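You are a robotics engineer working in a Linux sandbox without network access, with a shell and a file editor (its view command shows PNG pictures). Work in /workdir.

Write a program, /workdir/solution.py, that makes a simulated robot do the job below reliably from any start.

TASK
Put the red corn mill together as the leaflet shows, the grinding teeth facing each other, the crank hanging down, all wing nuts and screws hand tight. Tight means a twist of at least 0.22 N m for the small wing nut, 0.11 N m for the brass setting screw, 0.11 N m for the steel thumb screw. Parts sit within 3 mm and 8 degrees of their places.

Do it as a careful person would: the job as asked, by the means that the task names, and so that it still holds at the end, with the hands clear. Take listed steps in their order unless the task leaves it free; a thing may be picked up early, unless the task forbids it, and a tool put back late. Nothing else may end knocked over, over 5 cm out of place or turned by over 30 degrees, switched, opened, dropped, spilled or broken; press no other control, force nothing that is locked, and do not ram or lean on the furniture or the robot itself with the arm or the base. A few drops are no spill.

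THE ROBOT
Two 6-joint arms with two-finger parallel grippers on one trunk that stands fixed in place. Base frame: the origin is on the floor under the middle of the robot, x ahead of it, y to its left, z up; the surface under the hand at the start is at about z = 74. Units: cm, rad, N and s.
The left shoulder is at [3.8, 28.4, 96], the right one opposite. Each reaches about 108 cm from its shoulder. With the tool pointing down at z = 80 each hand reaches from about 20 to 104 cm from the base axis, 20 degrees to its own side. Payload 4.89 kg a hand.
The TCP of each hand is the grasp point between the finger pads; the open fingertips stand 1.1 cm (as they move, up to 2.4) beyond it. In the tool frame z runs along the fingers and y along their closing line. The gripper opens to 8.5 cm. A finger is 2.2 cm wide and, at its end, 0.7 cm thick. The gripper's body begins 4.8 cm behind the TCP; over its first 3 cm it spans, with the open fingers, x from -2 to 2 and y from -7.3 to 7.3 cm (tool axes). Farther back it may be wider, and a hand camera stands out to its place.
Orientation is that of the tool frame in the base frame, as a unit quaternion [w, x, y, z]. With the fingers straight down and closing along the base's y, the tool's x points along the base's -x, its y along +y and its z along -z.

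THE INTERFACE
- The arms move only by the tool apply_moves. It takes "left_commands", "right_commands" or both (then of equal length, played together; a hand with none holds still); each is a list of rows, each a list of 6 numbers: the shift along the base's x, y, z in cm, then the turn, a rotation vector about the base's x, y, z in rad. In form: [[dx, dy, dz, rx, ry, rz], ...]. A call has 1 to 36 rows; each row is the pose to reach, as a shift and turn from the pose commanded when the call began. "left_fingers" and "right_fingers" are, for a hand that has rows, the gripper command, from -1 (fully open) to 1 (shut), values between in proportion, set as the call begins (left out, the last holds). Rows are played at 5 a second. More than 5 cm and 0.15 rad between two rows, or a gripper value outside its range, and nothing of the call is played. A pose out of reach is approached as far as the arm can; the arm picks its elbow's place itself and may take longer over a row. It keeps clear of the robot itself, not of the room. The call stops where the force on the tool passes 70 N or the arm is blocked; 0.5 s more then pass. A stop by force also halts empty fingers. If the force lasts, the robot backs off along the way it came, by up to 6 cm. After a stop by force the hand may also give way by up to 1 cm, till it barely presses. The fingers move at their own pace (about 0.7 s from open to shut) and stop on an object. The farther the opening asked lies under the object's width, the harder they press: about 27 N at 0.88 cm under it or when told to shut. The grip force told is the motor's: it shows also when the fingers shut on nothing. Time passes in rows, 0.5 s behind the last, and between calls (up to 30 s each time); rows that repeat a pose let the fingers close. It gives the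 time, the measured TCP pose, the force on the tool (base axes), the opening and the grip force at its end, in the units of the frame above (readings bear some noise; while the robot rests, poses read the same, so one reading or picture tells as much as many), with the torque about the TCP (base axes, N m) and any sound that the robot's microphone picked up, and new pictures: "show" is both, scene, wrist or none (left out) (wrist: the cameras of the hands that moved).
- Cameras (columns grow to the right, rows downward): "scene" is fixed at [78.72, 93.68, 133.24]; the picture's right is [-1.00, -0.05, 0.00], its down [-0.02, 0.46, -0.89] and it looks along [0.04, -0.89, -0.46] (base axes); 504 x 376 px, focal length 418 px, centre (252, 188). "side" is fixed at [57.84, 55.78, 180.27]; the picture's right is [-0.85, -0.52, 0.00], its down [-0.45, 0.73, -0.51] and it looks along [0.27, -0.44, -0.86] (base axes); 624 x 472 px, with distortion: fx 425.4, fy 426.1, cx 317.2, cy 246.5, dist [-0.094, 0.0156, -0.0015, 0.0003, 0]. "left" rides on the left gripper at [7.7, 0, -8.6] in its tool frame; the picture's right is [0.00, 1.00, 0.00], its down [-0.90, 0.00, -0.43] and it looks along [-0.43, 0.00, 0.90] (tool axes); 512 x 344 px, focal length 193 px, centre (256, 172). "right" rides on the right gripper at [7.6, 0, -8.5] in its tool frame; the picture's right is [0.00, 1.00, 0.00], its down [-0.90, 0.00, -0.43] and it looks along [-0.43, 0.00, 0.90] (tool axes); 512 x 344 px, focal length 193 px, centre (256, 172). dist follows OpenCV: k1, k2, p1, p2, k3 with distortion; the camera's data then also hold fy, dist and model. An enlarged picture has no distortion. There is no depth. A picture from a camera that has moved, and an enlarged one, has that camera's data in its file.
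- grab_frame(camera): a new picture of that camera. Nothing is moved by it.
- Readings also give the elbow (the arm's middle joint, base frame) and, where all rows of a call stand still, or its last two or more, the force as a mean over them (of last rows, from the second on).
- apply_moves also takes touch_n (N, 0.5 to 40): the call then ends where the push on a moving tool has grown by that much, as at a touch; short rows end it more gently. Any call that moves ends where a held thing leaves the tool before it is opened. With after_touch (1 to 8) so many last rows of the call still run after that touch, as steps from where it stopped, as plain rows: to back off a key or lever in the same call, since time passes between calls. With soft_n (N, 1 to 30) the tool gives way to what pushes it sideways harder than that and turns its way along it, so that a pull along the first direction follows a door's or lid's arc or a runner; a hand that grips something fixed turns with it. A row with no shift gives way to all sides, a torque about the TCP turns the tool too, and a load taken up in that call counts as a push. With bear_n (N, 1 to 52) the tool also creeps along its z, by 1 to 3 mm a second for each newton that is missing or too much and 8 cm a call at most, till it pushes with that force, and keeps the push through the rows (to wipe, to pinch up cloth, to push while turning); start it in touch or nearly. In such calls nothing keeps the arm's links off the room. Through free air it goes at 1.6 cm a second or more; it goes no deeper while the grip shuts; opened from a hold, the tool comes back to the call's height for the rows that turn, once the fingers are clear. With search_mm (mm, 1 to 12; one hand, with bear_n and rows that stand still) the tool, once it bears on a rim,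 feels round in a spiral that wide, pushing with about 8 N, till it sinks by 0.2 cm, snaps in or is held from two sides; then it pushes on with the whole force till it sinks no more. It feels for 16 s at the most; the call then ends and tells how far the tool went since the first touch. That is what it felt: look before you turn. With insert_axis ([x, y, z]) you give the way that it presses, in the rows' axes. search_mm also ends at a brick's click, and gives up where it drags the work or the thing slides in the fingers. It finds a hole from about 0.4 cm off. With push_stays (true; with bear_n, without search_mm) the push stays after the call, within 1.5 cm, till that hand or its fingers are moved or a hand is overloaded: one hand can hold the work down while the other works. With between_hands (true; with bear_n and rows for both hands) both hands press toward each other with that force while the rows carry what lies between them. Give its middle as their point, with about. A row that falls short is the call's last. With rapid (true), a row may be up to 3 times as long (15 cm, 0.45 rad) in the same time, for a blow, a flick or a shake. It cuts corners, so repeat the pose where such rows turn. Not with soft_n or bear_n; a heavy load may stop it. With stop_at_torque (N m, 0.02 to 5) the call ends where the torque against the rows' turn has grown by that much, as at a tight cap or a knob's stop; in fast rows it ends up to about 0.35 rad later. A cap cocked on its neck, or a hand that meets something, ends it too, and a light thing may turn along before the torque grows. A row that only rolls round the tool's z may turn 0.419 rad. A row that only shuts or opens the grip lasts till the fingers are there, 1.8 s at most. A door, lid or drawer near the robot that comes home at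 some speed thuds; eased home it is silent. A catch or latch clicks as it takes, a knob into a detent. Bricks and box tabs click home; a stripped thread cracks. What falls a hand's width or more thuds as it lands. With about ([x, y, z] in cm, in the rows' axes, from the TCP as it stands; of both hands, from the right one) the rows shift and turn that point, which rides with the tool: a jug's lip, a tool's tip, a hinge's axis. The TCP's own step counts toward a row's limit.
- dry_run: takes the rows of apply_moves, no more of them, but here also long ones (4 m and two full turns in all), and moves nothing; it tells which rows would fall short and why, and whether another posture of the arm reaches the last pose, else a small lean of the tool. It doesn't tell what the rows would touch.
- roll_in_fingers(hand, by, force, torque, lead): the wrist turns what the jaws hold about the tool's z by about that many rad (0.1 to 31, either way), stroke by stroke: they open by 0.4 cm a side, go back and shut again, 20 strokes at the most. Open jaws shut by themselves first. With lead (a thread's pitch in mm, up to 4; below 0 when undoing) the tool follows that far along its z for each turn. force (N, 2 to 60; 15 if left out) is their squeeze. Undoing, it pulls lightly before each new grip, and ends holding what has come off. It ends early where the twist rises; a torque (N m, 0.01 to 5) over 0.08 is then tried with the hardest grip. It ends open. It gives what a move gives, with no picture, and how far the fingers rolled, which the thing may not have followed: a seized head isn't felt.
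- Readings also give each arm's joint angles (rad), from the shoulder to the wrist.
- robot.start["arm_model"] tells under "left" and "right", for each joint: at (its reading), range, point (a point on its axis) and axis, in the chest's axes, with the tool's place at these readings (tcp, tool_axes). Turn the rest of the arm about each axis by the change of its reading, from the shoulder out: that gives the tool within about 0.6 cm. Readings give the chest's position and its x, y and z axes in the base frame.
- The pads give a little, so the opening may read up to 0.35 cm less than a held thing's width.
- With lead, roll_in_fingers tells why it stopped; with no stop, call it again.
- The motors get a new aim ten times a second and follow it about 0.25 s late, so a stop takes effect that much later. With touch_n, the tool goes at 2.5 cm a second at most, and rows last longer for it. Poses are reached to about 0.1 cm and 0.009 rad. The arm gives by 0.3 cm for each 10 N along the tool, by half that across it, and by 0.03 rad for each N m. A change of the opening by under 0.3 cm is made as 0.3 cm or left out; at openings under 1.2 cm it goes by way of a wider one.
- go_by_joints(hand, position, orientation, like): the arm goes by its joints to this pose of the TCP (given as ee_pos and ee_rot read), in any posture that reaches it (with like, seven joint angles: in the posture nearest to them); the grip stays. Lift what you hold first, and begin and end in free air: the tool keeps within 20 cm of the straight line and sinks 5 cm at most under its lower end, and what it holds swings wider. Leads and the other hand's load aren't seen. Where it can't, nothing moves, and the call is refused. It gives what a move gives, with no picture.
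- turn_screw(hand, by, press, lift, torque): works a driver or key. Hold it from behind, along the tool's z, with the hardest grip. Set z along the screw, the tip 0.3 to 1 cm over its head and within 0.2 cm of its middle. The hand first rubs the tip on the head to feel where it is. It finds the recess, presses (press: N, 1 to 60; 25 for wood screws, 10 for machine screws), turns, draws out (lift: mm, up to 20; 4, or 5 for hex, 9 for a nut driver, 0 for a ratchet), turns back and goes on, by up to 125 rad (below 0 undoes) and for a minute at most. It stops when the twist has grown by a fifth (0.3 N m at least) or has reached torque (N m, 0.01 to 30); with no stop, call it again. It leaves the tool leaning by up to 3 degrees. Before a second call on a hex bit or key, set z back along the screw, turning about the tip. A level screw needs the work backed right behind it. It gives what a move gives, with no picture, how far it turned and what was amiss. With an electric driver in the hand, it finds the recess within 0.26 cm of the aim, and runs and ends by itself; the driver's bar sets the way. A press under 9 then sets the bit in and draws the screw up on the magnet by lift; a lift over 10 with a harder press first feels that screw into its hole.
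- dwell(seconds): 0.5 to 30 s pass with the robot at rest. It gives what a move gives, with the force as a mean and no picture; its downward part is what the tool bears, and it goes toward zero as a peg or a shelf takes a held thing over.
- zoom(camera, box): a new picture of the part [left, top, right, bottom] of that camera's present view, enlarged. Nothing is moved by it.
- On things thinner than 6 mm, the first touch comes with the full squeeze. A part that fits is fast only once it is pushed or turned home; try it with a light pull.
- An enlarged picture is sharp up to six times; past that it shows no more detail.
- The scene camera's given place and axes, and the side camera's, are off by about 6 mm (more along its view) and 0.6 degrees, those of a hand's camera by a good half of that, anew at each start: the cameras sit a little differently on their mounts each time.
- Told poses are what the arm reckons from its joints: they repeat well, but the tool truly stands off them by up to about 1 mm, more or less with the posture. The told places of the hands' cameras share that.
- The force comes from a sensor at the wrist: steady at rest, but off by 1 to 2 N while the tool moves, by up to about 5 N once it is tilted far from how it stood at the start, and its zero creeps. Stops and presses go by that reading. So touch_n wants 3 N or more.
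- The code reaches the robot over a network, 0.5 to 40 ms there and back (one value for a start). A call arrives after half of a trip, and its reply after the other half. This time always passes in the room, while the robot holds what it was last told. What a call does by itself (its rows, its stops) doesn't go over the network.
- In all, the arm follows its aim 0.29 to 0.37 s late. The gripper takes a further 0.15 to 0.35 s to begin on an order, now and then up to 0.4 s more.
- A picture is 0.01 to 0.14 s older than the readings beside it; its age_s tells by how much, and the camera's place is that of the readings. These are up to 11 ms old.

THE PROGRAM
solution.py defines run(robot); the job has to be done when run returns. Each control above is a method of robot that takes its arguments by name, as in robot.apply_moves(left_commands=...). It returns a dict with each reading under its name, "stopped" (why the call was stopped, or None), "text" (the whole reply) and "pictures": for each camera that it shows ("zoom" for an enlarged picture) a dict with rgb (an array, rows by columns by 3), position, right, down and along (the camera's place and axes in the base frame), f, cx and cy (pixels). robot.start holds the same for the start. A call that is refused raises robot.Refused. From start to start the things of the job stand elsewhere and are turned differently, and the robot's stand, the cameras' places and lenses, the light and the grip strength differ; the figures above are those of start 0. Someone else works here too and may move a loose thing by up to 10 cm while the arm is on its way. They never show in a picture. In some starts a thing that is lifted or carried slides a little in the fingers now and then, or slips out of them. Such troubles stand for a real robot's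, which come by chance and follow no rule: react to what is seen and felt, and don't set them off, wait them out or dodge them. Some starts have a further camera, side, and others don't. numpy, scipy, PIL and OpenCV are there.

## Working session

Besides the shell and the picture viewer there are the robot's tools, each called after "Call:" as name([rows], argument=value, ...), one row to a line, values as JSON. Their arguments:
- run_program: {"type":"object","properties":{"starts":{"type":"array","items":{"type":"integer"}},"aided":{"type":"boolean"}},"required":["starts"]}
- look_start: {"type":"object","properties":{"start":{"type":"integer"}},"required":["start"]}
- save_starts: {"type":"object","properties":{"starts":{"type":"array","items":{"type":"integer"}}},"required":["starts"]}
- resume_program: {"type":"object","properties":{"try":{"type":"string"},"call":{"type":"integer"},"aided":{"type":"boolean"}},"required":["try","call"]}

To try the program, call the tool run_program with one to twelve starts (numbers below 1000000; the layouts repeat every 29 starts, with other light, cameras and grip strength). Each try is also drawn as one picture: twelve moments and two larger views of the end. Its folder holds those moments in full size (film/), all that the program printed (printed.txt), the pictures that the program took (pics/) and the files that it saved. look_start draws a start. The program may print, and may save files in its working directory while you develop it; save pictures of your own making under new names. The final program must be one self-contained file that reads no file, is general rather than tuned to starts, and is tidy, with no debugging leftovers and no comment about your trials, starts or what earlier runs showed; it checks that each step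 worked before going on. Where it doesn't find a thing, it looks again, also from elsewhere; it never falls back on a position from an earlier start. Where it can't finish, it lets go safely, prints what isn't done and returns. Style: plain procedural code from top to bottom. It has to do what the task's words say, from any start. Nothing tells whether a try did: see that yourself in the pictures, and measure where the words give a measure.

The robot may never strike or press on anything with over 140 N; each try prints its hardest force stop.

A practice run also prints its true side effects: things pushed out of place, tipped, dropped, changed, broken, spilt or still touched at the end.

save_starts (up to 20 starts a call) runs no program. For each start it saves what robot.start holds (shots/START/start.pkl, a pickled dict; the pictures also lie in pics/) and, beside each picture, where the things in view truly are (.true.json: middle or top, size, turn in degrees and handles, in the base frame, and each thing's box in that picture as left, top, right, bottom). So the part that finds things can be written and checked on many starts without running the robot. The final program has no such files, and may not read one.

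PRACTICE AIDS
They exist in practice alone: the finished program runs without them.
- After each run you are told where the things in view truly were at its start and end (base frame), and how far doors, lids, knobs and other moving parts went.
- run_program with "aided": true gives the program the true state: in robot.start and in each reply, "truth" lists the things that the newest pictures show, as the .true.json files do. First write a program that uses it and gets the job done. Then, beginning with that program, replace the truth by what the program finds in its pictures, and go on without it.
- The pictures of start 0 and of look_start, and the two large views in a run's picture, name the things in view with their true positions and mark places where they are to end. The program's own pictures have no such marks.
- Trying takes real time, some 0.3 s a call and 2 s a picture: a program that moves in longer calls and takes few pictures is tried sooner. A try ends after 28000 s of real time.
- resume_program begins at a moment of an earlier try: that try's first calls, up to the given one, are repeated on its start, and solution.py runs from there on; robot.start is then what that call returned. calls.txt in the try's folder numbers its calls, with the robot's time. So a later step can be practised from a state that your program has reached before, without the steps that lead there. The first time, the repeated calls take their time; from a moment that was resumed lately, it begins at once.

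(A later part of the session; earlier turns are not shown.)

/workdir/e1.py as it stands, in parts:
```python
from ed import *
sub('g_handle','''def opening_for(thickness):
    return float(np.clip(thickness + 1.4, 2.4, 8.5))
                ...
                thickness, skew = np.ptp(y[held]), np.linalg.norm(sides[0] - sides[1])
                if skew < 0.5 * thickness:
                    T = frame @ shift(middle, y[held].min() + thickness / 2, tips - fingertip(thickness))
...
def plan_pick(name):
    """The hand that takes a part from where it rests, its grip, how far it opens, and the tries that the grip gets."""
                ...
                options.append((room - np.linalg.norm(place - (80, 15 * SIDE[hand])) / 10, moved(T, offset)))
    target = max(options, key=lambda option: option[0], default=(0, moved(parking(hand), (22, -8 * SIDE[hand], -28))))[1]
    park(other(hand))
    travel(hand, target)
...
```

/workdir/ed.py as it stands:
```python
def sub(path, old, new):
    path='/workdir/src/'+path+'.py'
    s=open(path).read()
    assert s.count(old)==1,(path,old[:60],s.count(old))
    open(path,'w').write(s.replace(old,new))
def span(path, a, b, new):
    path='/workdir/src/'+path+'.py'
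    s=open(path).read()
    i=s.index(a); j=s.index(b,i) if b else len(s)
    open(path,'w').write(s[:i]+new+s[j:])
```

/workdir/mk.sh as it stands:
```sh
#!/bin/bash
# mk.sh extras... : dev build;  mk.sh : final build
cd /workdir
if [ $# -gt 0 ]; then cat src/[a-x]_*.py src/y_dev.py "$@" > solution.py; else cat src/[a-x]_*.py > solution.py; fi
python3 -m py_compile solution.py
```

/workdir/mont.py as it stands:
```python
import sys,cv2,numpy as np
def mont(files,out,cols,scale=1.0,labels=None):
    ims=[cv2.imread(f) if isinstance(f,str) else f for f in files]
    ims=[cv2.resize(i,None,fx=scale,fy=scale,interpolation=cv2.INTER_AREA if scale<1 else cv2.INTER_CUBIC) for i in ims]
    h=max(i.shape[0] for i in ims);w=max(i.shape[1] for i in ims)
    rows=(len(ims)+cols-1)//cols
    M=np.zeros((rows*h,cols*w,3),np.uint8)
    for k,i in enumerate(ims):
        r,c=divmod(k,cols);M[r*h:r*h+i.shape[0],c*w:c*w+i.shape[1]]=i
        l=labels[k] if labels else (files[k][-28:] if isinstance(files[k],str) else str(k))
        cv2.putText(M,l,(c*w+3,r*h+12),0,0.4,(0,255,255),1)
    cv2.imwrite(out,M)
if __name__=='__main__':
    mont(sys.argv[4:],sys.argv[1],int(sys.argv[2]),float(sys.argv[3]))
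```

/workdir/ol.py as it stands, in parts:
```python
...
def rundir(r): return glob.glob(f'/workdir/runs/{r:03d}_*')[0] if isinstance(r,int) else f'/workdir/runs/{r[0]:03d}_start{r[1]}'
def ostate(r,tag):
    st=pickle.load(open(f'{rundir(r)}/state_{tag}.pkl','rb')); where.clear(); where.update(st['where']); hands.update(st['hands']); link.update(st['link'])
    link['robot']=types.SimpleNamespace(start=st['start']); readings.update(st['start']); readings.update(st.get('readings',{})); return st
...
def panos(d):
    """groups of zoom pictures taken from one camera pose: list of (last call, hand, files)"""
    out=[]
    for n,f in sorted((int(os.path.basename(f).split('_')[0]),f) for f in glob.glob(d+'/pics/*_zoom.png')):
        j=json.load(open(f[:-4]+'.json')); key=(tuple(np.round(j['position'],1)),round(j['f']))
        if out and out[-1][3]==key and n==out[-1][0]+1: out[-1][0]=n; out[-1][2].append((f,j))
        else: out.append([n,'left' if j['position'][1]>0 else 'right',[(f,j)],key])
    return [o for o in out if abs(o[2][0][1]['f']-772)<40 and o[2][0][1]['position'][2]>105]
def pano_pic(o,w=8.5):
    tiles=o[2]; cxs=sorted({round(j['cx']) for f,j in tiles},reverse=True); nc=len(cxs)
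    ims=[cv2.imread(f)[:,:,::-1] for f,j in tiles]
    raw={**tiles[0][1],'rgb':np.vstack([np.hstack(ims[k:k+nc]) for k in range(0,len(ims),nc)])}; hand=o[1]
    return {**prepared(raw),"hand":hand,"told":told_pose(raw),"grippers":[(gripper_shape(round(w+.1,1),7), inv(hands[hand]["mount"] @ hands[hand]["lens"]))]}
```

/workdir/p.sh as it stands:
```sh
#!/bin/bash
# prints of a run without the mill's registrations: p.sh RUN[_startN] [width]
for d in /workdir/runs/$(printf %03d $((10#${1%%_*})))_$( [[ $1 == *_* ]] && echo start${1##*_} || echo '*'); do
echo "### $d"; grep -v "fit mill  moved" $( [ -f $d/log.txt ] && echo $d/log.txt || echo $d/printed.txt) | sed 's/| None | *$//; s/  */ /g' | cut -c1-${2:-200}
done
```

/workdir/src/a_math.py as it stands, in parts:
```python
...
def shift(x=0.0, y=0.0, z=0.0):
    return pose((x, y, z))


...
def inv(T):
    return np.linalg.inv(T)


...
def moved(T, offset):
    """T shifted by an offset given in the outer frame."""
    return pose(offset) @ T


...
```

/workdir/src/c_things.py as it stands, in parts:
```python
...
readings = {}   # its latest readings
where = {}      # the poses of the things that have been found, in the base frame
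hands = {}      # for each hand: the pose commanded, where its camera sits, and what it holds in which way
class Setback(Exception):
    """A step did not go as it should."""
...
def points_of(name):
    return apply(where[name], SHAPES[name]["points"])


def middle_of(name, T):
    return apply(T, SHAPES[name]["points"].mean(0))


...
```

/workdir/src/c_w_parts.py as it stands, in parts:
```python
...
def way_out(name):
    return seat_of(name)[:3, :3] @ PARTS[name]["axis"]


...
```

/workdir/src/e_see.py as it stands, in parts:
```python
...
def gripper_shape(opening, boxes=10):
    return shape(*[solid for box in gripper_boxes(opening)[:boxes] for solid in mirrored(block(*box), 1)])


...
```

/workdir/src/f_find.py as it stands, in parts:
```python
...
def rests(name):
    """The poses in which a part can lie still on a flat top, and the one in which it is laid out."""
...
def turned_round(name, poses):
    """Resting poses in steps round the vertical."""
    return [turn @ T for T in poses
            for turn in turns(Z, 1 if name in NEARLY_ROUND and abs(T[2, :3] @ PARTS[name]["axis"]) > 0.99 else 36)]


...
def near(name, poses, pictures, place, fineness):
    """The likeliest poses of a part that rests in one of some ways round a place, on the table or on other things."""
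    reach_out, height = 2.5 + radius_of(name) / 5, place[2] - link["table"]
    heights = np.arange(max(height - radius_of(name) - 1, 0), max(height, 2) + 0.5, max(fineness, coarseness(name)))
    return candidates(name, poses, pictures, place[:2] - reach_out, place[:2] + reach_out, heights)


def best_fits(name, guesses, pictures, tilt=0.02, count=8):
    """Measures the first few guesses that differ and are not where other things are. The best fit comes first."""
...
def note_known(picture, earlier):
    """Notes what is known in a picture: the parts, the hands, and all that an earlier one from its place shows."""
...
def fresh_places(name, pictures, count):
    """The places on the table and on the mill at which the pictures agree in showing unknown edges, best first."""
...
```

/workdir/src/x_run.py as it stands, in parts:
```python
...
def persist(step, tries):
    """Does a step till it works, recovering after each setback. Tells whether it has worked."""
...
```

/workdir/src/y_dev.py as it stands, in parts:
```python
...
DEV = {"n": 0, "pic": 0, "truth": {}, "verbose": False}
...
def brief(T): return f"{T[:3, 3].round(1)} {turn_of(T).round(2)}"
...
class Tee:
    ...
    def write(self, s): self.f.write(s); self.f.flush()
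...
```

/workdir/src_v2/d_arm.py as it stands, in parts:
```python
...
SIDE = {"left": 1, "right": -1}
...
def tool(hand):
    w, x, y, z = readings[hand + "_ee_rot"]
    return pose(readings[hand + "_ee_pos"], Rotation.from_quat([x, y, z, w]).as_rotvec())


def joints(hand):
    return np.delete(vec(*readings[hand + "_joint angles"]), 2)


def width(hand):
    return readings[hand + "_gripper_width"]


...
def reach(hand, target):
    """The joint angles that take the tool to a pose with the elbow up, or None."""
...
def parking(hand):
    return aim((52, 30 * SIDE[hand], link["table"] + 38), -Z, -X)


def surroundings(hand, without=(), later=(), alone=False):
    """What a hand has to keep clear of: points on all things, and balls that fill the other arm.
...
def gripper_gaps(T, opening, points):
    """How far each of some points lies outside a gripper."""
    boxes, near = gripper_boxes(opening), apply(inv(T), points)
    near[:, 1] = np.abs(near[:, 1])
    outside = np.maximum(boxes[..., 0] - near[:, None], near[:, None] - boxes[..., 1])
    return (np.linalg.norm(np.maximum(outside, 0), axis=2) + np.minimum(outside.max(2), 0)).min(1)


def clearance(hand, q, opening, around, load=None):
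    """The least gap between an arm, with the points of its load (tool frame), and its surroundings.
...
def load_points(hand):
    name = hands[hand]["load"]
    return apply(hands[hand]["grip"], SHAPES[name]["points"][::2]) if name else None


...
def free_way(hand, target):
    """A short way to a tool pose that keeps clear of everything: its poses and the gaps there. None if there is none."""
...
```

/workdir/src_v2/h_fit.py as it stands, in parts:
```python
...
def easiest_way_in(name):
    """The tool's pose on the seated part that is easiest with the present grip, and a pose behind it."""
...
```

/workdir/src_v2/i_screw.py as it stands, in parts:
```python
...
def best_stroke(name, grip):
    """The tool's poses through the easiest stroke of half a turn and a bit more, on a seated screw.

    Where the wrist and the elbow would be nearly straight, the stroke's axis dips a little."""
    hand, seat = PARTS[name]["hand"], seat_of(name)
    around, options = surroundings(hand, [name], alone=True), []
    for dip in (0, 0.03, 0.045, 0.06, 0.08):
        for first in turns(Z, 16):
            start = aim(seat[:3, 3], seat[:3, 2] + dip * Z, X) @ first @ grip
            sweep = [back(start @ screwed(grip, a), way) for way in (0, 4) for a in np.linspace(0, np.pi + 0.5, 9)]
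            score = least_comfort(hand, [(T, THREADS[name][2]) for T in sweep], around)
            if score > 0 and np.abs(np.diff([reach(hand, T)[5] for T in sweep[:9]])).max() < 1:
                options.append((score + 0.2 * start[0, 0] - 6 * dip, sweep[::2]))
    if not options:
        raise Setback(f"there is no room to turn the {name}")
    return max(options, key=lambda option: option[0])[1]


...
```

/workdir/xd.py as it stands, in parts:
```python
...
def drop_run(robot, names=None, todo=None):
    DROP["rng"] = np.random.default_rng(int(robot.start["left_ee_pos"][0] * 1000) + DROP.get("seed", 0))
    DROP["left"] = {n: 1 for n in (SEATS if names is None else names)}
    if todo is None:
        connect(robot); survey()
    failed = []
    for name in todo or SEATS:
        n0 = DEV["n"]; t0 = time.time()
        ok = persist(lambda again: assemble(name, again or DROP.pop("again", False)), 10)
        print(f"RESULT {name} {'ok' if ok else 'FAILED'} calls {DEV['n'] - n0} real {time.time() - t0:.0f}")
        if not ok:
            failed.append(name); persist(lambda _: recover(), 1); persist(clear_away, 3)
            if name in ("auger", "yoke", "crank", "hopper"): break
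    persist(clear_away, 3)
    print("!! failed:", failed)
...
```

```bash
cd /workdir; python3 - <<'EOF'
from ed import *
sub('g_handle','if skew < 0.5 * thickness:','if thickness > 0.3 and skew < 0.5 * thickness:')
EOF
cat > t1.py <<'EOF'
exec(open('/workdir/ol.py').read())
PP={s:{o[0]:o for o in panos(rundir((32,s)))} for s in (1,14)}
cases=[(1,'trouble242','disc',[(299,14,3),(311,26,8.5)]),(1,'trouble531','thimble',[(610,14,0),(622,26,8.5),(807,353,0),(819,365,8.5)]),
(14,'trouble696','second wing nut',[(1007,77,0),(1019,89,8.5)]),(14,'trouble1680','crank',[(1792,77,0),(1804,89,3)])]
for k,(s,tag,name,prs) in enumerate(cases):
    ostate((32,s),tag); where.pop(name); print('==',s,name); t0=time.time()
    pics=[]
    for a,b,w in prs:
        p=pano_pic(PP[s][a],w); p['grippers']+=[(gripper_shape(8.6,7),p['grippers'][0][1])]; note_known(p,pano_pic(PP[s][b])); pics.append(p)
    fits=[];DEV['quiet']=True
    for i,place in enumerate(fresh_places(name,pics,16)):
        guesses = near(name, turned_round(name, rests(name)), pics, place, 1)
        fits += [(*f,i) for f in best_fits(name, guesses, pics, 0.04, 2)[:1]]
    for T,f,sc,i in sorted(fits,key=lambda f:-f[2])[:5]: print(i,middle_of(name,T).round(1),np.round(f,2),round(sc,2))
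    print(time.time()-t0)
EOF
python3 t1.py
```

```text
== 1 disc
5 [99.1 25.6 75.5] [0.82 0.87] 0.21
0 [99.1 25.6 75.5] [0.82 0.86] 0.2
11 [110.1  10.6  80.2] [0.32 0.25] 0.19
3 [100.8  42.9  80.4] [0.34 0.4 ] 0.14
15 [104.9  34.5  76.5] [0.47 0.39] 0.13
17.322429656982422
== 1 thimble
0 [103.8   4.8  74.9] [0.74 0.4  0.82 0.24] 0.22
2 [78. 26. 76.] [0.58 0.52 0.42 0.33] 0.15
5 [103.6  48.4  76. ] [0.21 0.64 0.4  0.4 ] 0.12
7 [100.9  45.5  76. ] [0.39 0.71 0.4  0.4 ] 0.11
12 [110.2  26.1  77. ] [0.43 0.28 0.25 0.17] 0.1
33.86452889442444
== 14 second wing nut
10 [100.9  -9.4  76.6] [0.4  0.66] 0.13
9 [70.8 25.  74.6] [0.42 0.24] 0.11
7 [105.3 -20.1  76.5] [0.16 0.26] 0.1
12 [107.4 -21.8  74.5] [0.28 0.31] 0.09
2 [78.3 35.7 76. ] [0.26 0.58] 0.09
36.09949970245361
== 14 crank
0 [79.6 37.3 77. ] [0.34 0.39] 0.18
1 [79.8 37.6 76.6] [0.28 0.45] 0.1
11 [77.6 38.2 79.4] [0.34 0.22] 0.1
7 [111.1 -14.7  76.1] [0.05 0.23] 0.09
10 [106.6   2.2  76.6] [0.14 0.27] 0.07
32.21660137176514
```

```bash
cd /workdir; python3 - <<'EOF'
from ed import *
sub('g_handle','''    target = max(options, key=lambda option: option[0], default=(0, moved(parking(hand), (22, -8 * SIDE[hand], -28))))[1]
''','''    if not options:
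        raise Setback(f"there is no room to put down the {hands[hand]['load']}")
    target = max(options, key=lambda option: option[0])[1]
''')
s=open('xd.py').read()
s=s.replace('DROP.pop("again", False)), 10)','DROP.pop("again", False)), 5)')
s=s.replace('''persist(clear_away, 3)
            if name in''','''persist(clear_away, 3)
            where.setdefault(name, shift(0, 0, -50))
            if name in''')
open('xd.py','w').write(s)
EOF
./mk.sh xd.py
```

```text
(no output)
```

Call:
run_program(starts=[15,2], aided=true)

```text
start 15: the program did not end by itself; ended at 3001 s after 1542 calls; force stops 0; side effects: none; picture: runs/033_start15/film.png
truly, at the start (base frame, cm): notched grinding ring middle [80.5, 34.9, 79.0], turned 90.0 degrees; feed auger middle [70.2, 27.4, 77.8], turned 0.0 degrees; hubbed grinding disc middle [80.5, 28.6, 79.1], turned 90.0 degrees; brass thrust thimble middle [68.9, -0.4, 75.8], turned -83.0 degrees; bridge yoke middle [84.0, 20.2, 76.1], turned 91.0 degrees; brass shaft collar middle [71.8, -5.7, 75.4], turned -80.0 degrees; mill crank middle [68.7, -30.5, 75.4], turned -89.0 degrees; arched plate guard middle [70.5, 5.0, 77.6], turned -90.0 degrees; funnel hopper middle [71.2, -47.6, 79.4], turned -109.0 degrees; wooden hopper cover middle [90.2, -38.4, 76.0], turned -51.0 degrees; small wing nut middle [87.1, 27.1, 75.9], turned -96.0 degrees; small wing nut middle [92.1, 32.9, 75.9], turned -91.0 degrees; brass setting screw middle [91.5, 24.2, 77.2], turned -90.0 degrees; steel thumb screw middle [70.5, -14.5, 77.2], turned -90.0 degrees
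truly, at the end (base frame, cm): notched grinding ring middle [85.5, -0.1, 90.4], turned 177.0 degrees; feed auger middle [85.5, -6.6, 90.4], turned 180.0 degrees; hubbed grinding disc middle [85.6, 1.4, 90.4], turned 180.0 degrees; brass thrust thimble middle [85.5, 3.3, 90.4], turned -180.0 degrees; bridge yoke middle [85.5, 5.0, 90.4], turned 23.0 degrees; brass shaft collar middle [72.9, 2.0, 75.4], turned -81.0 degrees; mill crank middle [68.7, -30.5, 75.4], turned -89.0 degrees; arched plate guard middle [70.5, 5.0, 77.6], turned -90.0 degrees; funnel hopper middle [71.2, -47.6, 79.4], turned -109.0 degrees; wooden hopper cover middle [90.2, -38.4, 76.0], turned -51.0 degrees; small wing nut middle [91.1, 6.2, 90.5], turned 0.0 degrees; small wing nut middle [79.9, 6.2, 90.5], turned 180.0 degrees; brass setting screw middle [85.5, 6.1, 90.4], turned 0.0 degrees; steel thumb screw middle [70.5, -14.5, 77.2], turned -90.0 degrees; corn mill leaflet middle [112.1, 20.6, 87.3], turned -72.0 degrees

start 2: the program ran to its end; ended at 3873 s after 1790 calls; force stops 0; side effects: none; picture: runs/033_start2/film.png
truly, at the start (base frame, cm): notched grinding ring middle [80.5, 34.9, 79.0], turned 90.0 degrees; feed auger middle [70.2, 27.4, 77.8], turned 0.0 degrees; hubbed grinding disc middle [80.5, 28.6, 79.1], turned 90.0 degrees; brass thrust thimble middle [76.9, -7.1, 75.8], turned -107.0 degrees; bridge yoke middle [80.7, 23.9, 76.1], turned 91.0 degrees; brass shaft collar middle [72.4, -0.8, 75.4], turned -110.0 degrees; mill crank middle [74.9, -25.2, 75.4], turned -92.0 degrees; arched plate guard middle [70.5, 5.0, 77.6], turned -90.0 degrees; funnel hopper middle [70.3, -44.4, 79.4], turned -107.0 degrees; wooden hopper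 cover middle [103.9, -32.5, 76.0], turned -106.0 degrees; small wing nut middle [87.6, 34.0, 75.9], turned -71.0 degrees; small wing nut middle [91.5, 30.2, 75.9], turned -90.0 degrees; brass setting screw middle [91.5, 24.2, 77.2], turned -90.0 degrees; steel thumb screw middle [70.5, -14.5, 77.2], turned -90.0 degrees
truly, at the end (base frame, cm): notched grinding ring middle [84.7, 1.9, 76.0], turned -86.0 degrees; feed auger middle [85.5, -6.6, 90.4], turned 7.0 degrees; hubbed grinding disc middle [85.6, 1.4, 90.4], turned -173.0 degrees; brass thrust thimble middle [85.5, 3.3, 90.4], turned 0.0 degrees; bridge yoke middle [85.5, 5.0, 90.4], turned 36.0 degrees; brass shaft collar middle [85.5, -13.8, 90.4], turned 0.0 degrees; mill crank middle [108.7, -24.4, 75.4], turned -97.0 degrees; arched plate guard middle [70.5, 5.0, 77.6], turned -90.0 degrees; funnel hopper middle [70.3, -44.4, 79.4], turned -107.0 degrees; wooden hopper cover middle [104.8, -34.5, 76.0], turned -106.0 degrees; small wing nut middle [91.1, 6.2, 90.5], turned 180.0 degrees; small wing nut middle [79.9, 6.2, 90.5], turned 0.0 degrees; brass setting screw middle [85.5, 6.1, 90.4], turned 0.0 degrees; steel thumb screw middle [70.5, -14.5, 77.2], turned -90.0 degrees
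setback: the setting screw does not come into a grip that will do
setback: the crank has slipped out of the fingers
setback: the crank has slipped out of the fingers
setback: the crank is not between the fingers
setback: the crank has slipped out of the fingers
!! failed: ['ring', 'crank']
```

```bash
cd /workdir; ./p.sh 33_15 170 > v/l15.txt; ./p.sh 33_2 170 > v/l2.txt; grep -h "RESULT\|DROP\|setback" v/l15.txt | grep -v forced | cut -c1-120; tail -5 v/l15.txt; tail -5 runs/033_start15/printed.txt; echo; grep -h "RESULT\|DROP\|setback" v/l2.txt | grep -v forced| cut -c1-120; grep "== before" v/l15.txt | tail -1; grep "== before" v/l2.txt | tail -1
```

```text
 DROP ring at [85.5 2.9 91.4]
RESULT ring ok calls 143 real 541
 DROP auger at [72.9 25.9 85.2]
RESULT auger ok calls 135 real 536
setback: the disc is not where it was
 DROP disc at [83.4 21.6 85.2]
RESULT disc ok calls 155 real 378
setback: there is no free way for the left hand
setback: there is no free way for the left hand
 DROP thimble at [75.6 1.1 97.5]
RESULT thimble ok calls 140 real 458
 DROP yoke at [85.7 11.6 87.1]
RESULT yoke ok calls 138 real 465
 DROP first wing nut at [76.8 16.8 83.7]
RESULT first wing nut ok calls 180 real 531
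setback: the second wing nut is not where it was
 DROP second wing nut at [83.5 13.2 82.8]
RESULT second wing nut ok calls 244 real 711
 DROP setting screw at [91.7 26.3 84.1]
RESULT setting screw ok calls 166 real 512
 DROP collar at [70.6 -6.9 78.3]
setback: there is no room to take the collar
 #1486 fit collar at [80.06 28.57 75.41] moved [-0. -0. -0.] 0.000 found [0.47 0.43 0.39] [203]
 #1486 closest collar 0.91 of 115 [82.1 28.5 75.3] [ 0.39 -1.97 1.87]
 #1486 fit collar at [82.1 28.51 75.34] moved [ 0. 0. -0.] 0.000 found [0.57 0.51 0.38] [204]
 #1486 closest collar 0.83 of 1501 [80.1 28.6 75.4] [ 0.47 -2.02 1.84]
 #1486 fit collar at [80.06 28.57 75.41] moved [-0. -0. -0.] 0.000 found [0.47 0.43 0.39] [204]

 DROP ring at [85.4 2.1 90.5]
setback: the left hand did not get there (stopped in row 13 (left hand): the force on the tool changed by as much as was
setback: the left hand did not get there (stopped in row 13 (left hand): the force on the tool changed by as much as was
setback: the left hand did not get there (stopped in row 12 (left hand): the force on the tool changed by as much as was
setback: the left hand did not get there (stopped in row 13 (left hand): the force on the tool changed by as much as was
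RESULT ring FAILED calls 136 real 659
 DROP auger at [73.8 25.6 85.1]
RESULT auger ok calls 120 real 373
 DROP disc at [81.1 27.2 83.6]
RESULT disc ok calls 106 real 211
 DROP thimble at [73.7 -5. 91.5]
RESULT thimble ok calls 107 real 239
setback: the yoke is not where it was
 DROP yoke at [85.1 18.1 83.6]
setback: the right hand did not get there (stopped in row 12 (right hand): the force on the tool changed by as much as w
RESULT yoke ok calls 148 real 438
 DROP first wing nut at [74.5 13.5 85.4]
setback: the first wing nut does not come into a grip that will do
RESULT first wing nut ok calls 287 real 930
 DROP second wing nut at [85.5 10. 86.2]
RESULT second wing nut ok calls 206 real 634
 DROP setting screw at [85.5 12.8 94.3]
setback: the setting screw does not come into a grip that will do
RESULT setting screw ok calls 287 real 909
 DROP collar at [74.5 -6.1 81.1]
RESULT collar ok calls 104 real 210
 DROP crank at [ 89.8 -28.7 85.2]
setback: the crank has slipped out of the fingers
setback: the crank has slipped out of the fingers
setback: the crank is not between the fingers
setback: the crank has slipped out of the fingers
RESULT crank FAILED calls 198 real 563
== before trouble1480 at call 1480 t=2923.7 cpu=1358
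== before trouble1787 at call 1787 t=3863.2 cpu=1493
```

```bash
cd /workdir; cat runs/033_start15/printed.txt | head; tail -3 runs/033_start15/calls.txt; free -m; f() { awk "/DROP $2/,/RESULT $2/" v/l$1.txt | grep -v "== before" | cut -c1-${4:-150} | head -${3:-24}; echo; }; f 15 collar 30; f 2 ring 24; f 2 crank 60
```

```text
1540 3001.0 s zoom
1541 3001.0 s zoom
1542 3001.0 s zoom
               total        used        free      shared  buff/cache   available
Mem:            3984         265        3784          13         118        3719
Swap:              0           0           0
 DROP collar at [70.6 -6.9 78.3]
setback: forced drop
 truth [([71.0, -6.9, 75.4], -85.0)]
 #1406 closest collar 0.05 of 1 [70.5 -6.8 78. ] [ 0.12 0.18 -0.01]
 #1406 fit collar at [70.53 -6.82 78.02] moved [0. 0. 0.] 0.000 found [0.04 0.01 0.02] [195]
 #1406 closest collar 0.69 of 115 [70.6 -7. 75.4] [-0.01 0.03 0.01]
 #1406 fit collar at [70.64 -7.04 75.36] moved [ 0. -0. -0.] 0.000 found [0.64 0.17 0.3 ] [196]
 #1406 closest collar 0.57 of 1501 [71.2 -7.5 75.6] [ 0.01 -0. 1.91]
 #1406 fit collar at [71.24 -7.45 75.56] moved [-0. 0. 0.] 0.000 found [0.08 0.5 0.29] [196]
 #1462 suspects collar ['[71. -6.9 75.2]', '[80.9 27.3 75.2]', '[82.8 27.4 75.2]', '[70.5 25. 75.3]', '[88.3 -3.6 93.3]', '[78.9 1.7 90.6]']
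 truth [([71.0, -6.9, 75.4], -85.0)]
 #1468 closest collar 0.70 of 1 [71.1 -7. 75. ] [-0. -0.01 -0. ]
 #1468 fit collar at [71.06 -7.02 74.98] moved [-0. 0. 0.] 0.000 found [0.9 0.01 0.24] [197]
 #1468 closest collar 0.70 of 115 [71.1 -7. 75. ] [-0. -0.01 -0. ]
 #1468 fit collar at [71.06 -7.02 74.98] moved [-0. 0. 0.] 0.000 found [0.9 0.01 0.24] [198]
 #1468 closest collar 0.70 of 1501 [71.1 -7. 75. ] [-0. -0.01 -0. ]
 #1468 fit collar at [71.06 -7.02 74.98] moved [-0. 0. 0.] 0.000 found [0.9 0.01 0.24] [198]
 #1474 closest collar 0.37 of 1 [80.9 26.9 75.5] [-1.52 -0.44 -0.32]
 #1474 fit collar at [80.9 26.91 75.55] moved [-0. 0. 0.] 0.000 found [0.2 0.28 0.13] [199]
 #1474 closest collar 1.01 of 115 [80.2 28.6 75.4] [ 0.5 -2.03 1.86]
 #1474 fit collar at [80.24 28.56 75.42] moved [-0. 0. 0.] 0.000 found [0.68 0.46 0.36] [200]
 #1474 closest collar 0.99 of 1501 [82.1 28.6 75.4] [ 1.63 -0.38 0.35]
 #1474 fit collar at [82.06 28.57 75.43] moved [-0. 0. 0.] 0.000 found [0.58 0.6 0.37] [200]
 #1480 closest collar 0.36 of 1 [82.7 27.6 75.1] [ 0.49 -2.02 1.88]
 #1480 fit collar at [82.74 27.62 75.13] moved [ 0. -0. -0.] 0.000 found [0.16 0.24 0.16] [201]
 #1480 closest collar 1.10 of 115 [80.3 28.6 75.5] [ 0.5 -2.02 1.87]
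 #1480 fit collar at [80.27 28.56 75.51] moved [-0. -0. -0.] 0.000 found [0.76 0.56 0.4 ] [202]
 #1480 closest collar 1.06 of 1501 [80.3 28.6 75.5] [ 1.62 -0.39 0.35]
 #1480 fit collar at [80.27 28.57 75.51] moved [-0. -0. -0.] 0.000 found [0.73 0.52 0.39] [202]
setback: there is no room to take the collar

 DROP ring at [85.4 2.1 90.5]
 #98 t=189 l p [81.97 2.15 94.99] F [1.2, 0.3, -0.6] T [-0.04, 0.09, -0.01] w 1.75 0.0 | heard: thud
setback: forced drop
 truth [([84.7, 1.9, 76.0], -86.0)]
 #106 closest ring 0.33 of 4 [85.6 1.8 90.8] [ 0.01 -0.06 -3.08]
 #106 fit ring off seat [0.06 2.31 0.42] [ 0.013 -0.058 -3.079] moved [ 0. -0. -0.] 0.000 found [0.24 0.17 0.07] [15]
 #106 closest ring 0.50 of 115 [87.4 0.3 94.1] [-0.01 0.01 1.67]
 #106 fit ring off seat [1.89 0.85 3.7 ] [-0.004 0.004 1.672] moved [-0. 0. 0.] 0.000 found [0.52 0.26 0.12] [16]
 #106 closest ring 0.66 of 1501 [86.4 1.7 93.4] [-1.46 0.72 0.81]
 #106 fit ring off seat [0.9 2.28 2.96] [-1.452 0.714 0.814] moved [-0. 0. -0.] 0.000 found [0.26 0.65 0.17] [16]
 #162 suspects ring ['[84.7 1.7 75.7]', '[84.7 1.7 75.7]', '[84.7 1.7 75.7]', '[80.5 2.1 77.9]', '[84.4 -2.5 78. ]', '[80.5 2.4 77.8]']
 truth [([84.7, 1.9, 76.0], -86.0)]
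 #170 closest ring 1.28 of 1 [84.7 1.8 75.6] [1.42 0.06 0.03]
 #170 fit ring at [84.74 1.85 75.57] moved [ 0. -0. -0.] 0.000 found [0.83 0.86 0.43] [17]
 #173 fit ring at [84.74 1.91 75.52] moved [ 0.01 0.06 -0.05] 0.011 found [0.89 0.45] [19]
 #175 fit ring at [84.72 1.86 75.52] moved [-0.02 -0.04 0. ] 0.005 found [0.89 0.9 0.47] [20]
setback: the left hand did not get there (stopped in row 13 (left hand): the force on the tool changed by as much as was asked; the commanded pose now
 truth [([84.7, 1.9, 76.0], -86.0)]
 #185 closest ring 1.26 of 1 [84.7 1.8 75.5] [1.42 0.06 0.04]
 #185 fit ring at [84.74 1.83 75.55] moved [ 0. -0. -0.] 0.000 found [0.81 0.86 0.43] [21]
 #188 fit ring at [84.74 1.88 75.52] moved [-0. 0.05 -0.03] 0.009 found [0.9 0.46] [23]
 #190 fit ring at [84.73 1.85 75.52] moved [-0.01 -0.03 0. ] 0.004 found [0.9 0.89 0.48] [24]
setback: the left hand did not get there (stopped in row 13 (left hand): the force on the tool changed by as much as was asked; the commanded pose now
 truth [([84.7, 1.9, 76.0], -86.0)]

 DROP crank at [ 89.8 -28.7 85.2]
 #1602 t=3502 r p [ 90.58 -26.84 88.28] F [0.3, 1.4, 0.6] T [-0.23, 0.07, -0.07] w 1.75 0.1 | heard: thud
setback: forced drop
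 truth [([95.3, -21.9, 78.2], -137.0)]
 #1662 suspects crank ['[ 94.4 -23. 76.4]', '[ 94.4 -23. 76.4]', '[ 95.1 -23.9 75.3]', '[104.9 -13.4 76.5]', '[ 92.5 -19.7 75.4]', '[ 99.6 -20.3 75.2]
 truth [([95.3, -21.9, 78.2], -137.0)]
 #1667 closest crank 1.15 of 1 [ 99.5 -18. 75.1] [-1.43 0.61 -0.66]
 #1667 fit crank at [ 99.55 -18.03 75.09] moved [ 0. -0. -0.] 0.000 found [0.69 0.8 0.4 ] [249]
 #1667 closest crank 1.16 of 433 [ 99.5 -18. 75.2] [-1.43 0.61 -0.66]
 #1667 fit crank at [ 99.51 -18.03 75.15] moved [ 0. 0. -0.] 0.000 found [0.7 0.81 0.4 ] [250]
 #1667 closest crank 1.15 of 1501 [ 99.5 -18. 75.1] [-1.43 0.61 -0.66]
 #1667 fit crank at [ 99.55 -18.03 75.09] moved [ 0. -0. -0.] 0.000 found [0.69 0.8 0.4 ] [250]
 #1671 fit crank at [ 99.58 -18.03 75.18] moved [0.06 0. 0.03] 0.009 found [0.8 0.38] [251]
 #1675 fit crank at [ 99.53 -18.02 75.19] moved [-0.05 0.01 0.01] 0.003 found [0.81 0.93 0.45] [252]
 #1677 fit crank at [ 99.52 -18. 75.22] moved [-0.01 0.02 0.03] 0.005 found [0.91 0.56] [253]
 #1678 close right crank w=1.65 of 1.6 tries 0 grip [-0. -2.2 -5.6] [-1.01 -1.01 -1.32] z [ 0.23 0.22 -0.95]
 #1680 t=3647 r p [ 96.09 -21.83 92.48] F [-0.9, 0.4, 0.7] T [-0.09, -0.13, -0.02] w 0.0 15.4 | stopped in row 6 (right hand): the held thing left the
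setback: the crank has slipped out of the fingers
 truth [([107.3, -22.2, 75.4], -90.0)]
 #1738 suspects crank ['[106. -20.8 75.1]', '[106. -20.9 75.1]', '[106.1 -17.1 75.1]', '[101.2 -17.1 75. ]', '[ 99.9 -19.9 75.8]', '[92.9 -5.9 89. ]']
 truth [([107.3, -22.2, 75.4], -90.0)]
 #1743 closest crank 1.19 of 1 [112.9 -18.9 75.3] [ 0. 1.58 -0.01]
 #1743 fit crank at [112.94 -18.94 75.3 ] moved [ 0. -0. -0.] 0.000 found [0.7 0.88 0.4 ] [254]
 #1743 closest crank 1.18 of 433 [112.9 -18.9 75.3] [-0. 1.58 -0.01]
 #1743 fit crank at [112.94 -18.94 75.3 ] moved [ 0. 0. -0.] 0.000 found [0.69 0.88 0.39] [255]
 #1743 closest crank 1.19 of 1501 [112.9 -18.9 75.3] [ 0. 1.58 -0.01]
 #1743 fit crank at [112.94 -18.94 75.3 ] moved [ 0. -0. -0.] 0.000 found [0.7 0.88 0.4 ] [255]
 #1747 fit crank at [112.93 -18.9 75.3 ] moved [-0.01 0.04 0. ] 0.012 found [0.8 0.41] [256]
 #1750 fit crank at [112.94 -18.92 75.34] moved [ 0.01 -0.02 0.04] 0.005 found [0.78 0.92 0.39] [257]
 #1752 fit crank at [112.95 -18.92 75.39] moved [ 0.01 -0. 0.05] 0.002 found [0.92 0.38] [258]
 #1753 close right crank w=2.75 of 2.7194551818352037 tries -2 grip [ -2.4 -0.4 -12.4] [1.24 0.73 1.79] z [ 0.35 -0.01 -0.94]
 #1754 t=3772 r p [100.56 -19.18 81.13] F [-0.7, 0.1, 1.1] T [-0.05, -0.03, 0.0] w 0.0 10.1 | stopped in row 6 (right hand): the held thing left the t
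setback: the crank has slipped out of the fingers
 truth [([107.1, -23.9, 75.4], -100.0)]
 #1760 closest crank 1.24 of 1 [113.2 -21.6 75.4] [ 0.14 1.57 -0.12]
 #1760 fit crank at [113.22 -21.55 75.36] moved [ 0. 0. -0.] 0.000 found [0.74 0.95 0.4 ] [259]
 #1764 fit crank at [113.2 -21.54 75.31] moved [-0.03 0.01 -0.06] 0.014 found [0.81 0.39] [261]
 #1766 fit crank at [113.24 -21.53 75.31] moved [0.04 0.01 0. ] 0.012 found [0.8 0.81 0.34] [262]
 #1768 fit crank at [113.26 -21.51 75.35] moved [0.02 0.02 0.04] 0.002 found [0.83 0.36] [263]
 #1770 close right crank w=5.15 of 3.7263073481473086 tries -2 grip [ -2.6 -2.4 -13.1] [0.5 1.15 0.8 ] z [ 0.36 -0.02 -0.93]
setback: the crank is not between the fingers
 truth [([107.8, -22.7, 75.4], -85.0)]
 #1778 closest crank 1.27 of 1 [113.2 -18.9 75.3] [-0.06 1.57 0.07]
 #1778 fit crank at [113.21 -18.92 75.29] moved [-0. -0. -0.] 0.000 found [0.84 0.91 0.4 ] [264]
 #1781 fit crank at [113.27 -18.95 75.27] moved [ 0.05 -0.03 -0.02] 0.010 found [0.82 0.4 ] [266]
 #1783 fit crank at [113.17 -18.93 75.31] moved [-0.1 0.02 0.04] 0.005 found [0.75 0.86 0.41] [267]
 #1785 fit crank at [113.15 -18.9 75.35] moved [-0.02 0.03 0.04] 0.002 found [0.81 0.44] [268]
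 #1786 close right crank w=2.73 of 2.8297865861904317 tries -2 grip [ -2.4 -4.3 -12.8] [-1.2 0.76 -1.31] z [ 0.25 0.23 -0.94]
 #1787 t=3863 r p [100.85 -24.27 81.85] F [-0.8, 0.2, 1.2] T [-0.08, -0.07, -0.01] w 0.0 13.7 | stopped in row 7 (right hand): the held thing left the
setback: the crank has slipped out of the fingers
RESULT crank FAILED calls 198 real 563
```

```bash
cd /workdir; f() { awk "/$2/,/$3/" v/l$1.txt | grep -v "== before\|truth" | cut -c1-${5:-150} | head -${4:-24}; echo; }; f 15 "RESULT disc" "DROP thimble" 22; f 2 "DROP first" "RESULT first" 100 | grep "close \|put down\|setback\|slid"; echo; f 2 "DROP setting" "RESULT setting" 100 | grep "close \|put down\|setback\|slid"; echo; f 2 "DROP yoke" "RESULT yoke" 100 | grep "close \|put down\|setback\|slid\|closest";  d=runs/033_start15; e=runs/033_start2; python3 mont.py v/m.png 3 1.0 $d/fit195.png $d/fit196.png $d/fit198.png $e/fit017.png $e/fit020.png $e/fit253.png
```

```text
RESULT disc ok calls 155 real 378
 #521 fit thimble at [69.06 -0.34 74.92] moved [0.05 0.05 0.12] 0.007 found [0.96 0.45] [89]
 #523 fit thimble at [68.96 -0.31 74.98] moved [-0.1 0.03 0.06] 0.003 found [0.94 0.6 0.49] [90]
 #525 fit thimble at [68.92 -0.26 74.99] moved [-0.04 0.05 0. ] 0.006 found [0.96 0.55] [91]
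 #526 close left thimble w=1.96 of 2 tries 2 grip [-0. -0.5 2.9] [-1.98 -1.98 -0.44] z [ 0. 0.42 -0.91]
setback: there is no free way for the left hand
setback: there is no free way for the left hand
 #537 fit thimble off seat [-11.68 -2.67 7.37] [ 0.387 -1.511 -0.037] moved [-0.01 -0.04 0.04] 0.005 found [0.94 0.79 0.5 ] [92]
 #540 fit thimble off seat [-11.69 -2.68 7.37] [ 0.389 -1.511 -0.041] moved [-0.02 -0.04 0.03] 0.008 found [0.95 0.81 0.48] [94]
 #542 close right thimble w=1.92 of 2 tries 0 grip [ 1. -0. -1.3] [-0.81 0. 3.03] z [-0.22 0.94 -0.25]
 #552 fit thimble off seat [-11.68 -2.61 7.32] [ 0.38 -1.509 -0.036] moved [ 0.03 0.14 -0.03] 0.010 found [0.96 0.86 0.56] [96]
 slid [-0. -0.1 0.1] [0.01 0.01 0. ]
 #555 fit thimble off seat [-11.67 -2.61 7.31] [ 0.359 -1.505 -0.065] moved [ 0. -0. -0.] 0.033 found [0.97 0.83 0.57] [98]
 #557 close left thimble w=1.96 of 2 tries 2 grip [-0. -0.5 2.9] [-1.98 -1.98 -0.44] z [ 0.58 -0.78 -0.25]
 DROP thimble at [75.6 1.1 97.5]

setback: forced drop
 #794 close left first wing nut w=1.05 of 1.1085913322278746 tries -2 grip [-0.1 2.5 0.2] [-0.5 1.96 -2.21] z [-0.24 -0.24 -0.94]
 #800 put down first wing nut [73.1 14.3 75.2] [ 0.69 -1.97 -1.72]
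 #814 close left first wing nut w=3.05 of 3.019165481594693 tries -2 grip [ 1.2 -2.2 0.3] [-0.82 -1.73 -1.51] z [ 0.24 0.24 -0.94]
 #820 put down first wing nut [73.1 14.3 74.8] [-1.22 -0.82 0.26]
 #832 close left first wing nut w=3.05 of 3.019453711036512 tries -2 grip [ 1.2 -2.2 0.3] [-0.83 -1.73 -1.51] z [ 0.24 0.24 -0.94]
 #838 put down first wing nut [73.1 14.3 74.8] [-1.21 -0.83 0.26]
 #851 close left first wing nut w=3.05 of 3.0198828398996493 tries -2 grip [ 1.2 -2.2 0.3] [-0.83 -1.73 -1.51] z [ 0.24 0.24 -0.94]
 #857 put down first wing nut [73.1 14.3 74.7] [-1.21 -0.82 0.26]
 #872 close left first wing nut w=2.12 of 2.572598410318012 tries -2 grip [ 1.7 -2. -0. ] [-0.47 -1.62 -1.74] z [-0.01 0.34 -0.94]
 #878 put down first wing nut [73.1 14.3 74.7] [-1.22 -0.82 0.26]
setback: the first wing nut does not come into a grip that will do
 #899 close right first wing nut w=3.4 of 3.4 tries 0 grip [-0. -2.1 1.2] [-1.21 1.21 1.21] z [-0. 0.34 -0.94]
 #911 close left first wing nut w=0.45 of 0.45 tries 2 grip [0. 0. 3.6] [3.14 0. 0. ] z [ 0.44 -0.57 -0.69]

setback: forced drop
 #1286 close left setting screw w=0.75 of 0.6869225447344927 tries -2 grip [ 0.1 -2. 0.3] [-1.34 -1.22 -1.02] z [ 0.34 -0. -0.94]
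 #1292 put down setting screw [75. 15.3 75.4] [-1.01 -1.22 1.34]
 #1306 close left setting screw w=3.95 of 3.967253228914512 tries -2 grip [0. 2.1 2.1] [ 1.57 -0.03 0.04] z [-0.01 0.33 -0.94]
 #1312 put down setting screw [75.1 15. 75.4] [ 1.48 -0.99 -1.43]
 #1326 close left setting screw w=3.95 of 3.9847977608327105 tries -2 grip [0.1 2.3 2. ] [1.56 0.36 0.2 ] z [-0. -0. -1.]
 #1332 put down setting screw [75.1 14.6 75.2] [ 1.41 -1.08 -1.55]
 #1346 close left setting screw w=4.0 of 3.971926037099052 tries -2 grip [0.1 2.3 2. ] [1.57 0.35 0.23] z [ 0.01 -0. -1. ]
 #1352 put down setting screw [75.1 14.7 75.2] [ 1.43 -1.07 -1.53]
 #1367 close left setting screw w=3.95 of 3.9241155750593872 tries -2 grip [ 0.6 -2. 2. ] [-1.5 -0.57 0.56] z [ 0.01 -0.35 -0.94]
 #1373 put down setting screw [72.5 17.6 75.7] [ 0.67 -1.8 1.8 ]
setback: the setting screw does not come into a grip that will do
 #1392 close right setting screw w=4.0 of 4 tries 0 grip [0. 2. 2.6] [ 1.01 1.01 -1.32] z [-0.01 0.13 -0.99]
 #1405 close left setting screw w=0.55 of 0.56 tries 2 grip [0. 0. 5.] [3.14 0. 0. ] z [-0.26 -0.8 -0.54]

setback: forced drop
 #642 closest yoke 1.24 of 1 [84.2 10.1 74.9] [-0.09 -2.16 2.19]
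setback: the right hand did not get there (stopped in row 12 (right hand): the force on the tool changed by as much as was asked; the commanded pose n
 #658 closest yoke 1.23 of 1 [84.2 10.1 74.9] [-0.09 -2.15 2.19]
 #669 close right yoke w=1.6 of 1.4 tries 0 grip [ 4.1 -2. 0. ] [-1.53 -0.41 0.41] z [ 0.49 -0.06 -0.87]
 #682 close left yoke w=1.4 of 1.41 tries 2 grip [-0.9 0.2 2.5] [0. 2.79 0. ] z [-0.02 -0.84 -0.54]
```

View /workdir/v/m.png

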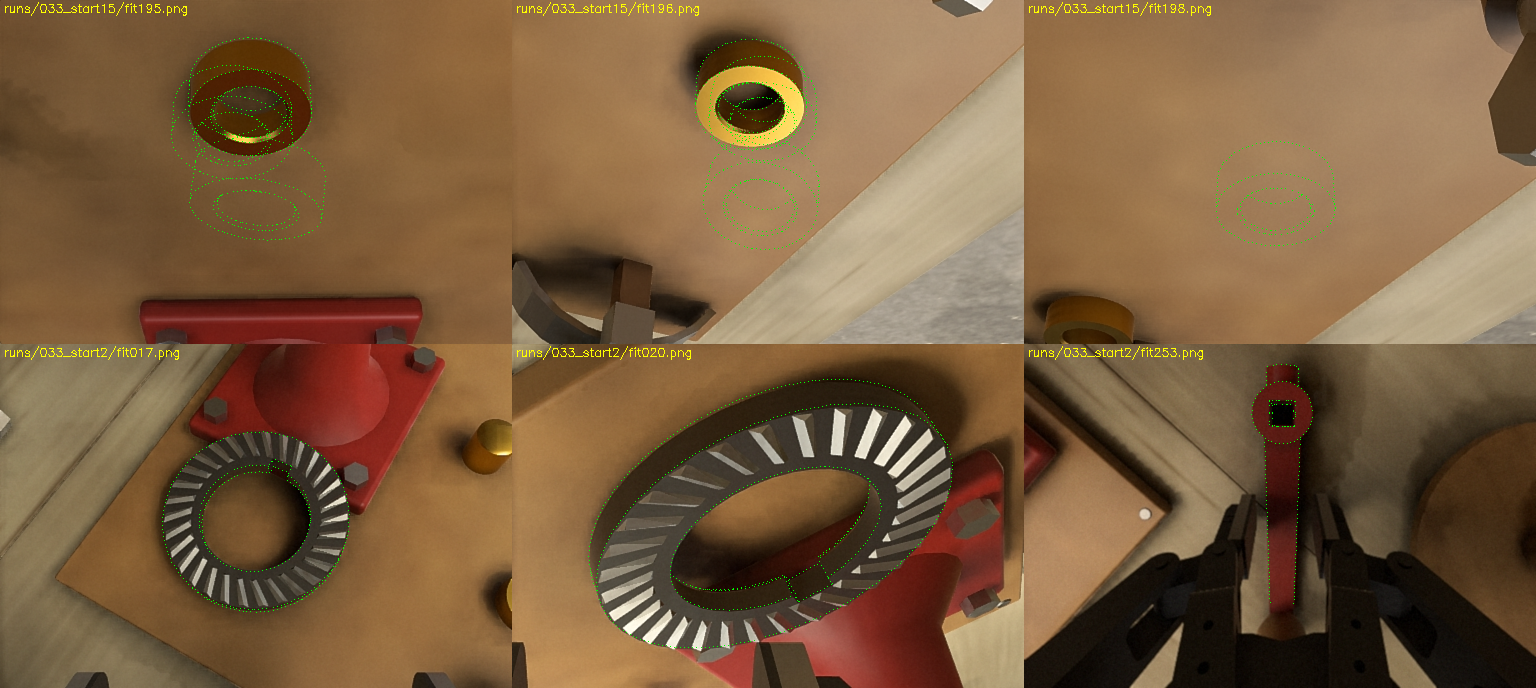

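```bash
cd /workdir; ls runs/033_start15/state_trouble5* runs/033_start2/state_trouble1[78]?.pkl; cat > t2.py <<'EOF'
exec(open('/workdir/ol.py').read())
ostate((33,15),'trouble527'); hand='left'; name='thimble'
around,load=surroundings(hand),load_points(hand)
print(brief(tool(hand)),joints(hand),clearance(hand,joints(hand),width(hand),around,load), brief(tool('right')))
poses=easiest_way_in(name); target=moved(poses[0],way_out(name)*2.7); q=reach(hand,target); print(brief(target),q,clearance(hand,q,width(hand),around,load))
t0=time.time(); print(free_way(hand,target) is not None,time.time()-t0)
ostate((33,2),'trouble176'); name='ring'; T=tool('left'); 
h,g,op,tr=plan_pick(name); print(h,g[1],op,tr,brief(inv(T)@where[name]@g[0]),T[:3,2],readings['left_force'],readings['left_torque'])
print({n:round(gripper_gaps(T,width('left'),points_of(n)).min(),2) for n in ('ring','mill','board')}, brief(T))
EOF
python3 t2.py
```

```text
runs/033_start15/state_trouble528.pkl
runs/033_start15/state_trouble530.pkl
runs/033_start15/state_trouble565.pkl
runs/033_start2/state_trouble176.pklTraceback (most recent call last):
  File "/workdir/t2.py", line 2, in <module>
    ostate((33,15),'trouble527'); hand='left'; name='thimble'
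    ~~~~~~^^^^^^^^^^^^^^^^^^^^^^
  File "<string>", line 8, in ostate
FileNotFoundError: [Errno 2] No such file or directory: '/workdir/runs/033_start15/state_trouble527.pkl'
```

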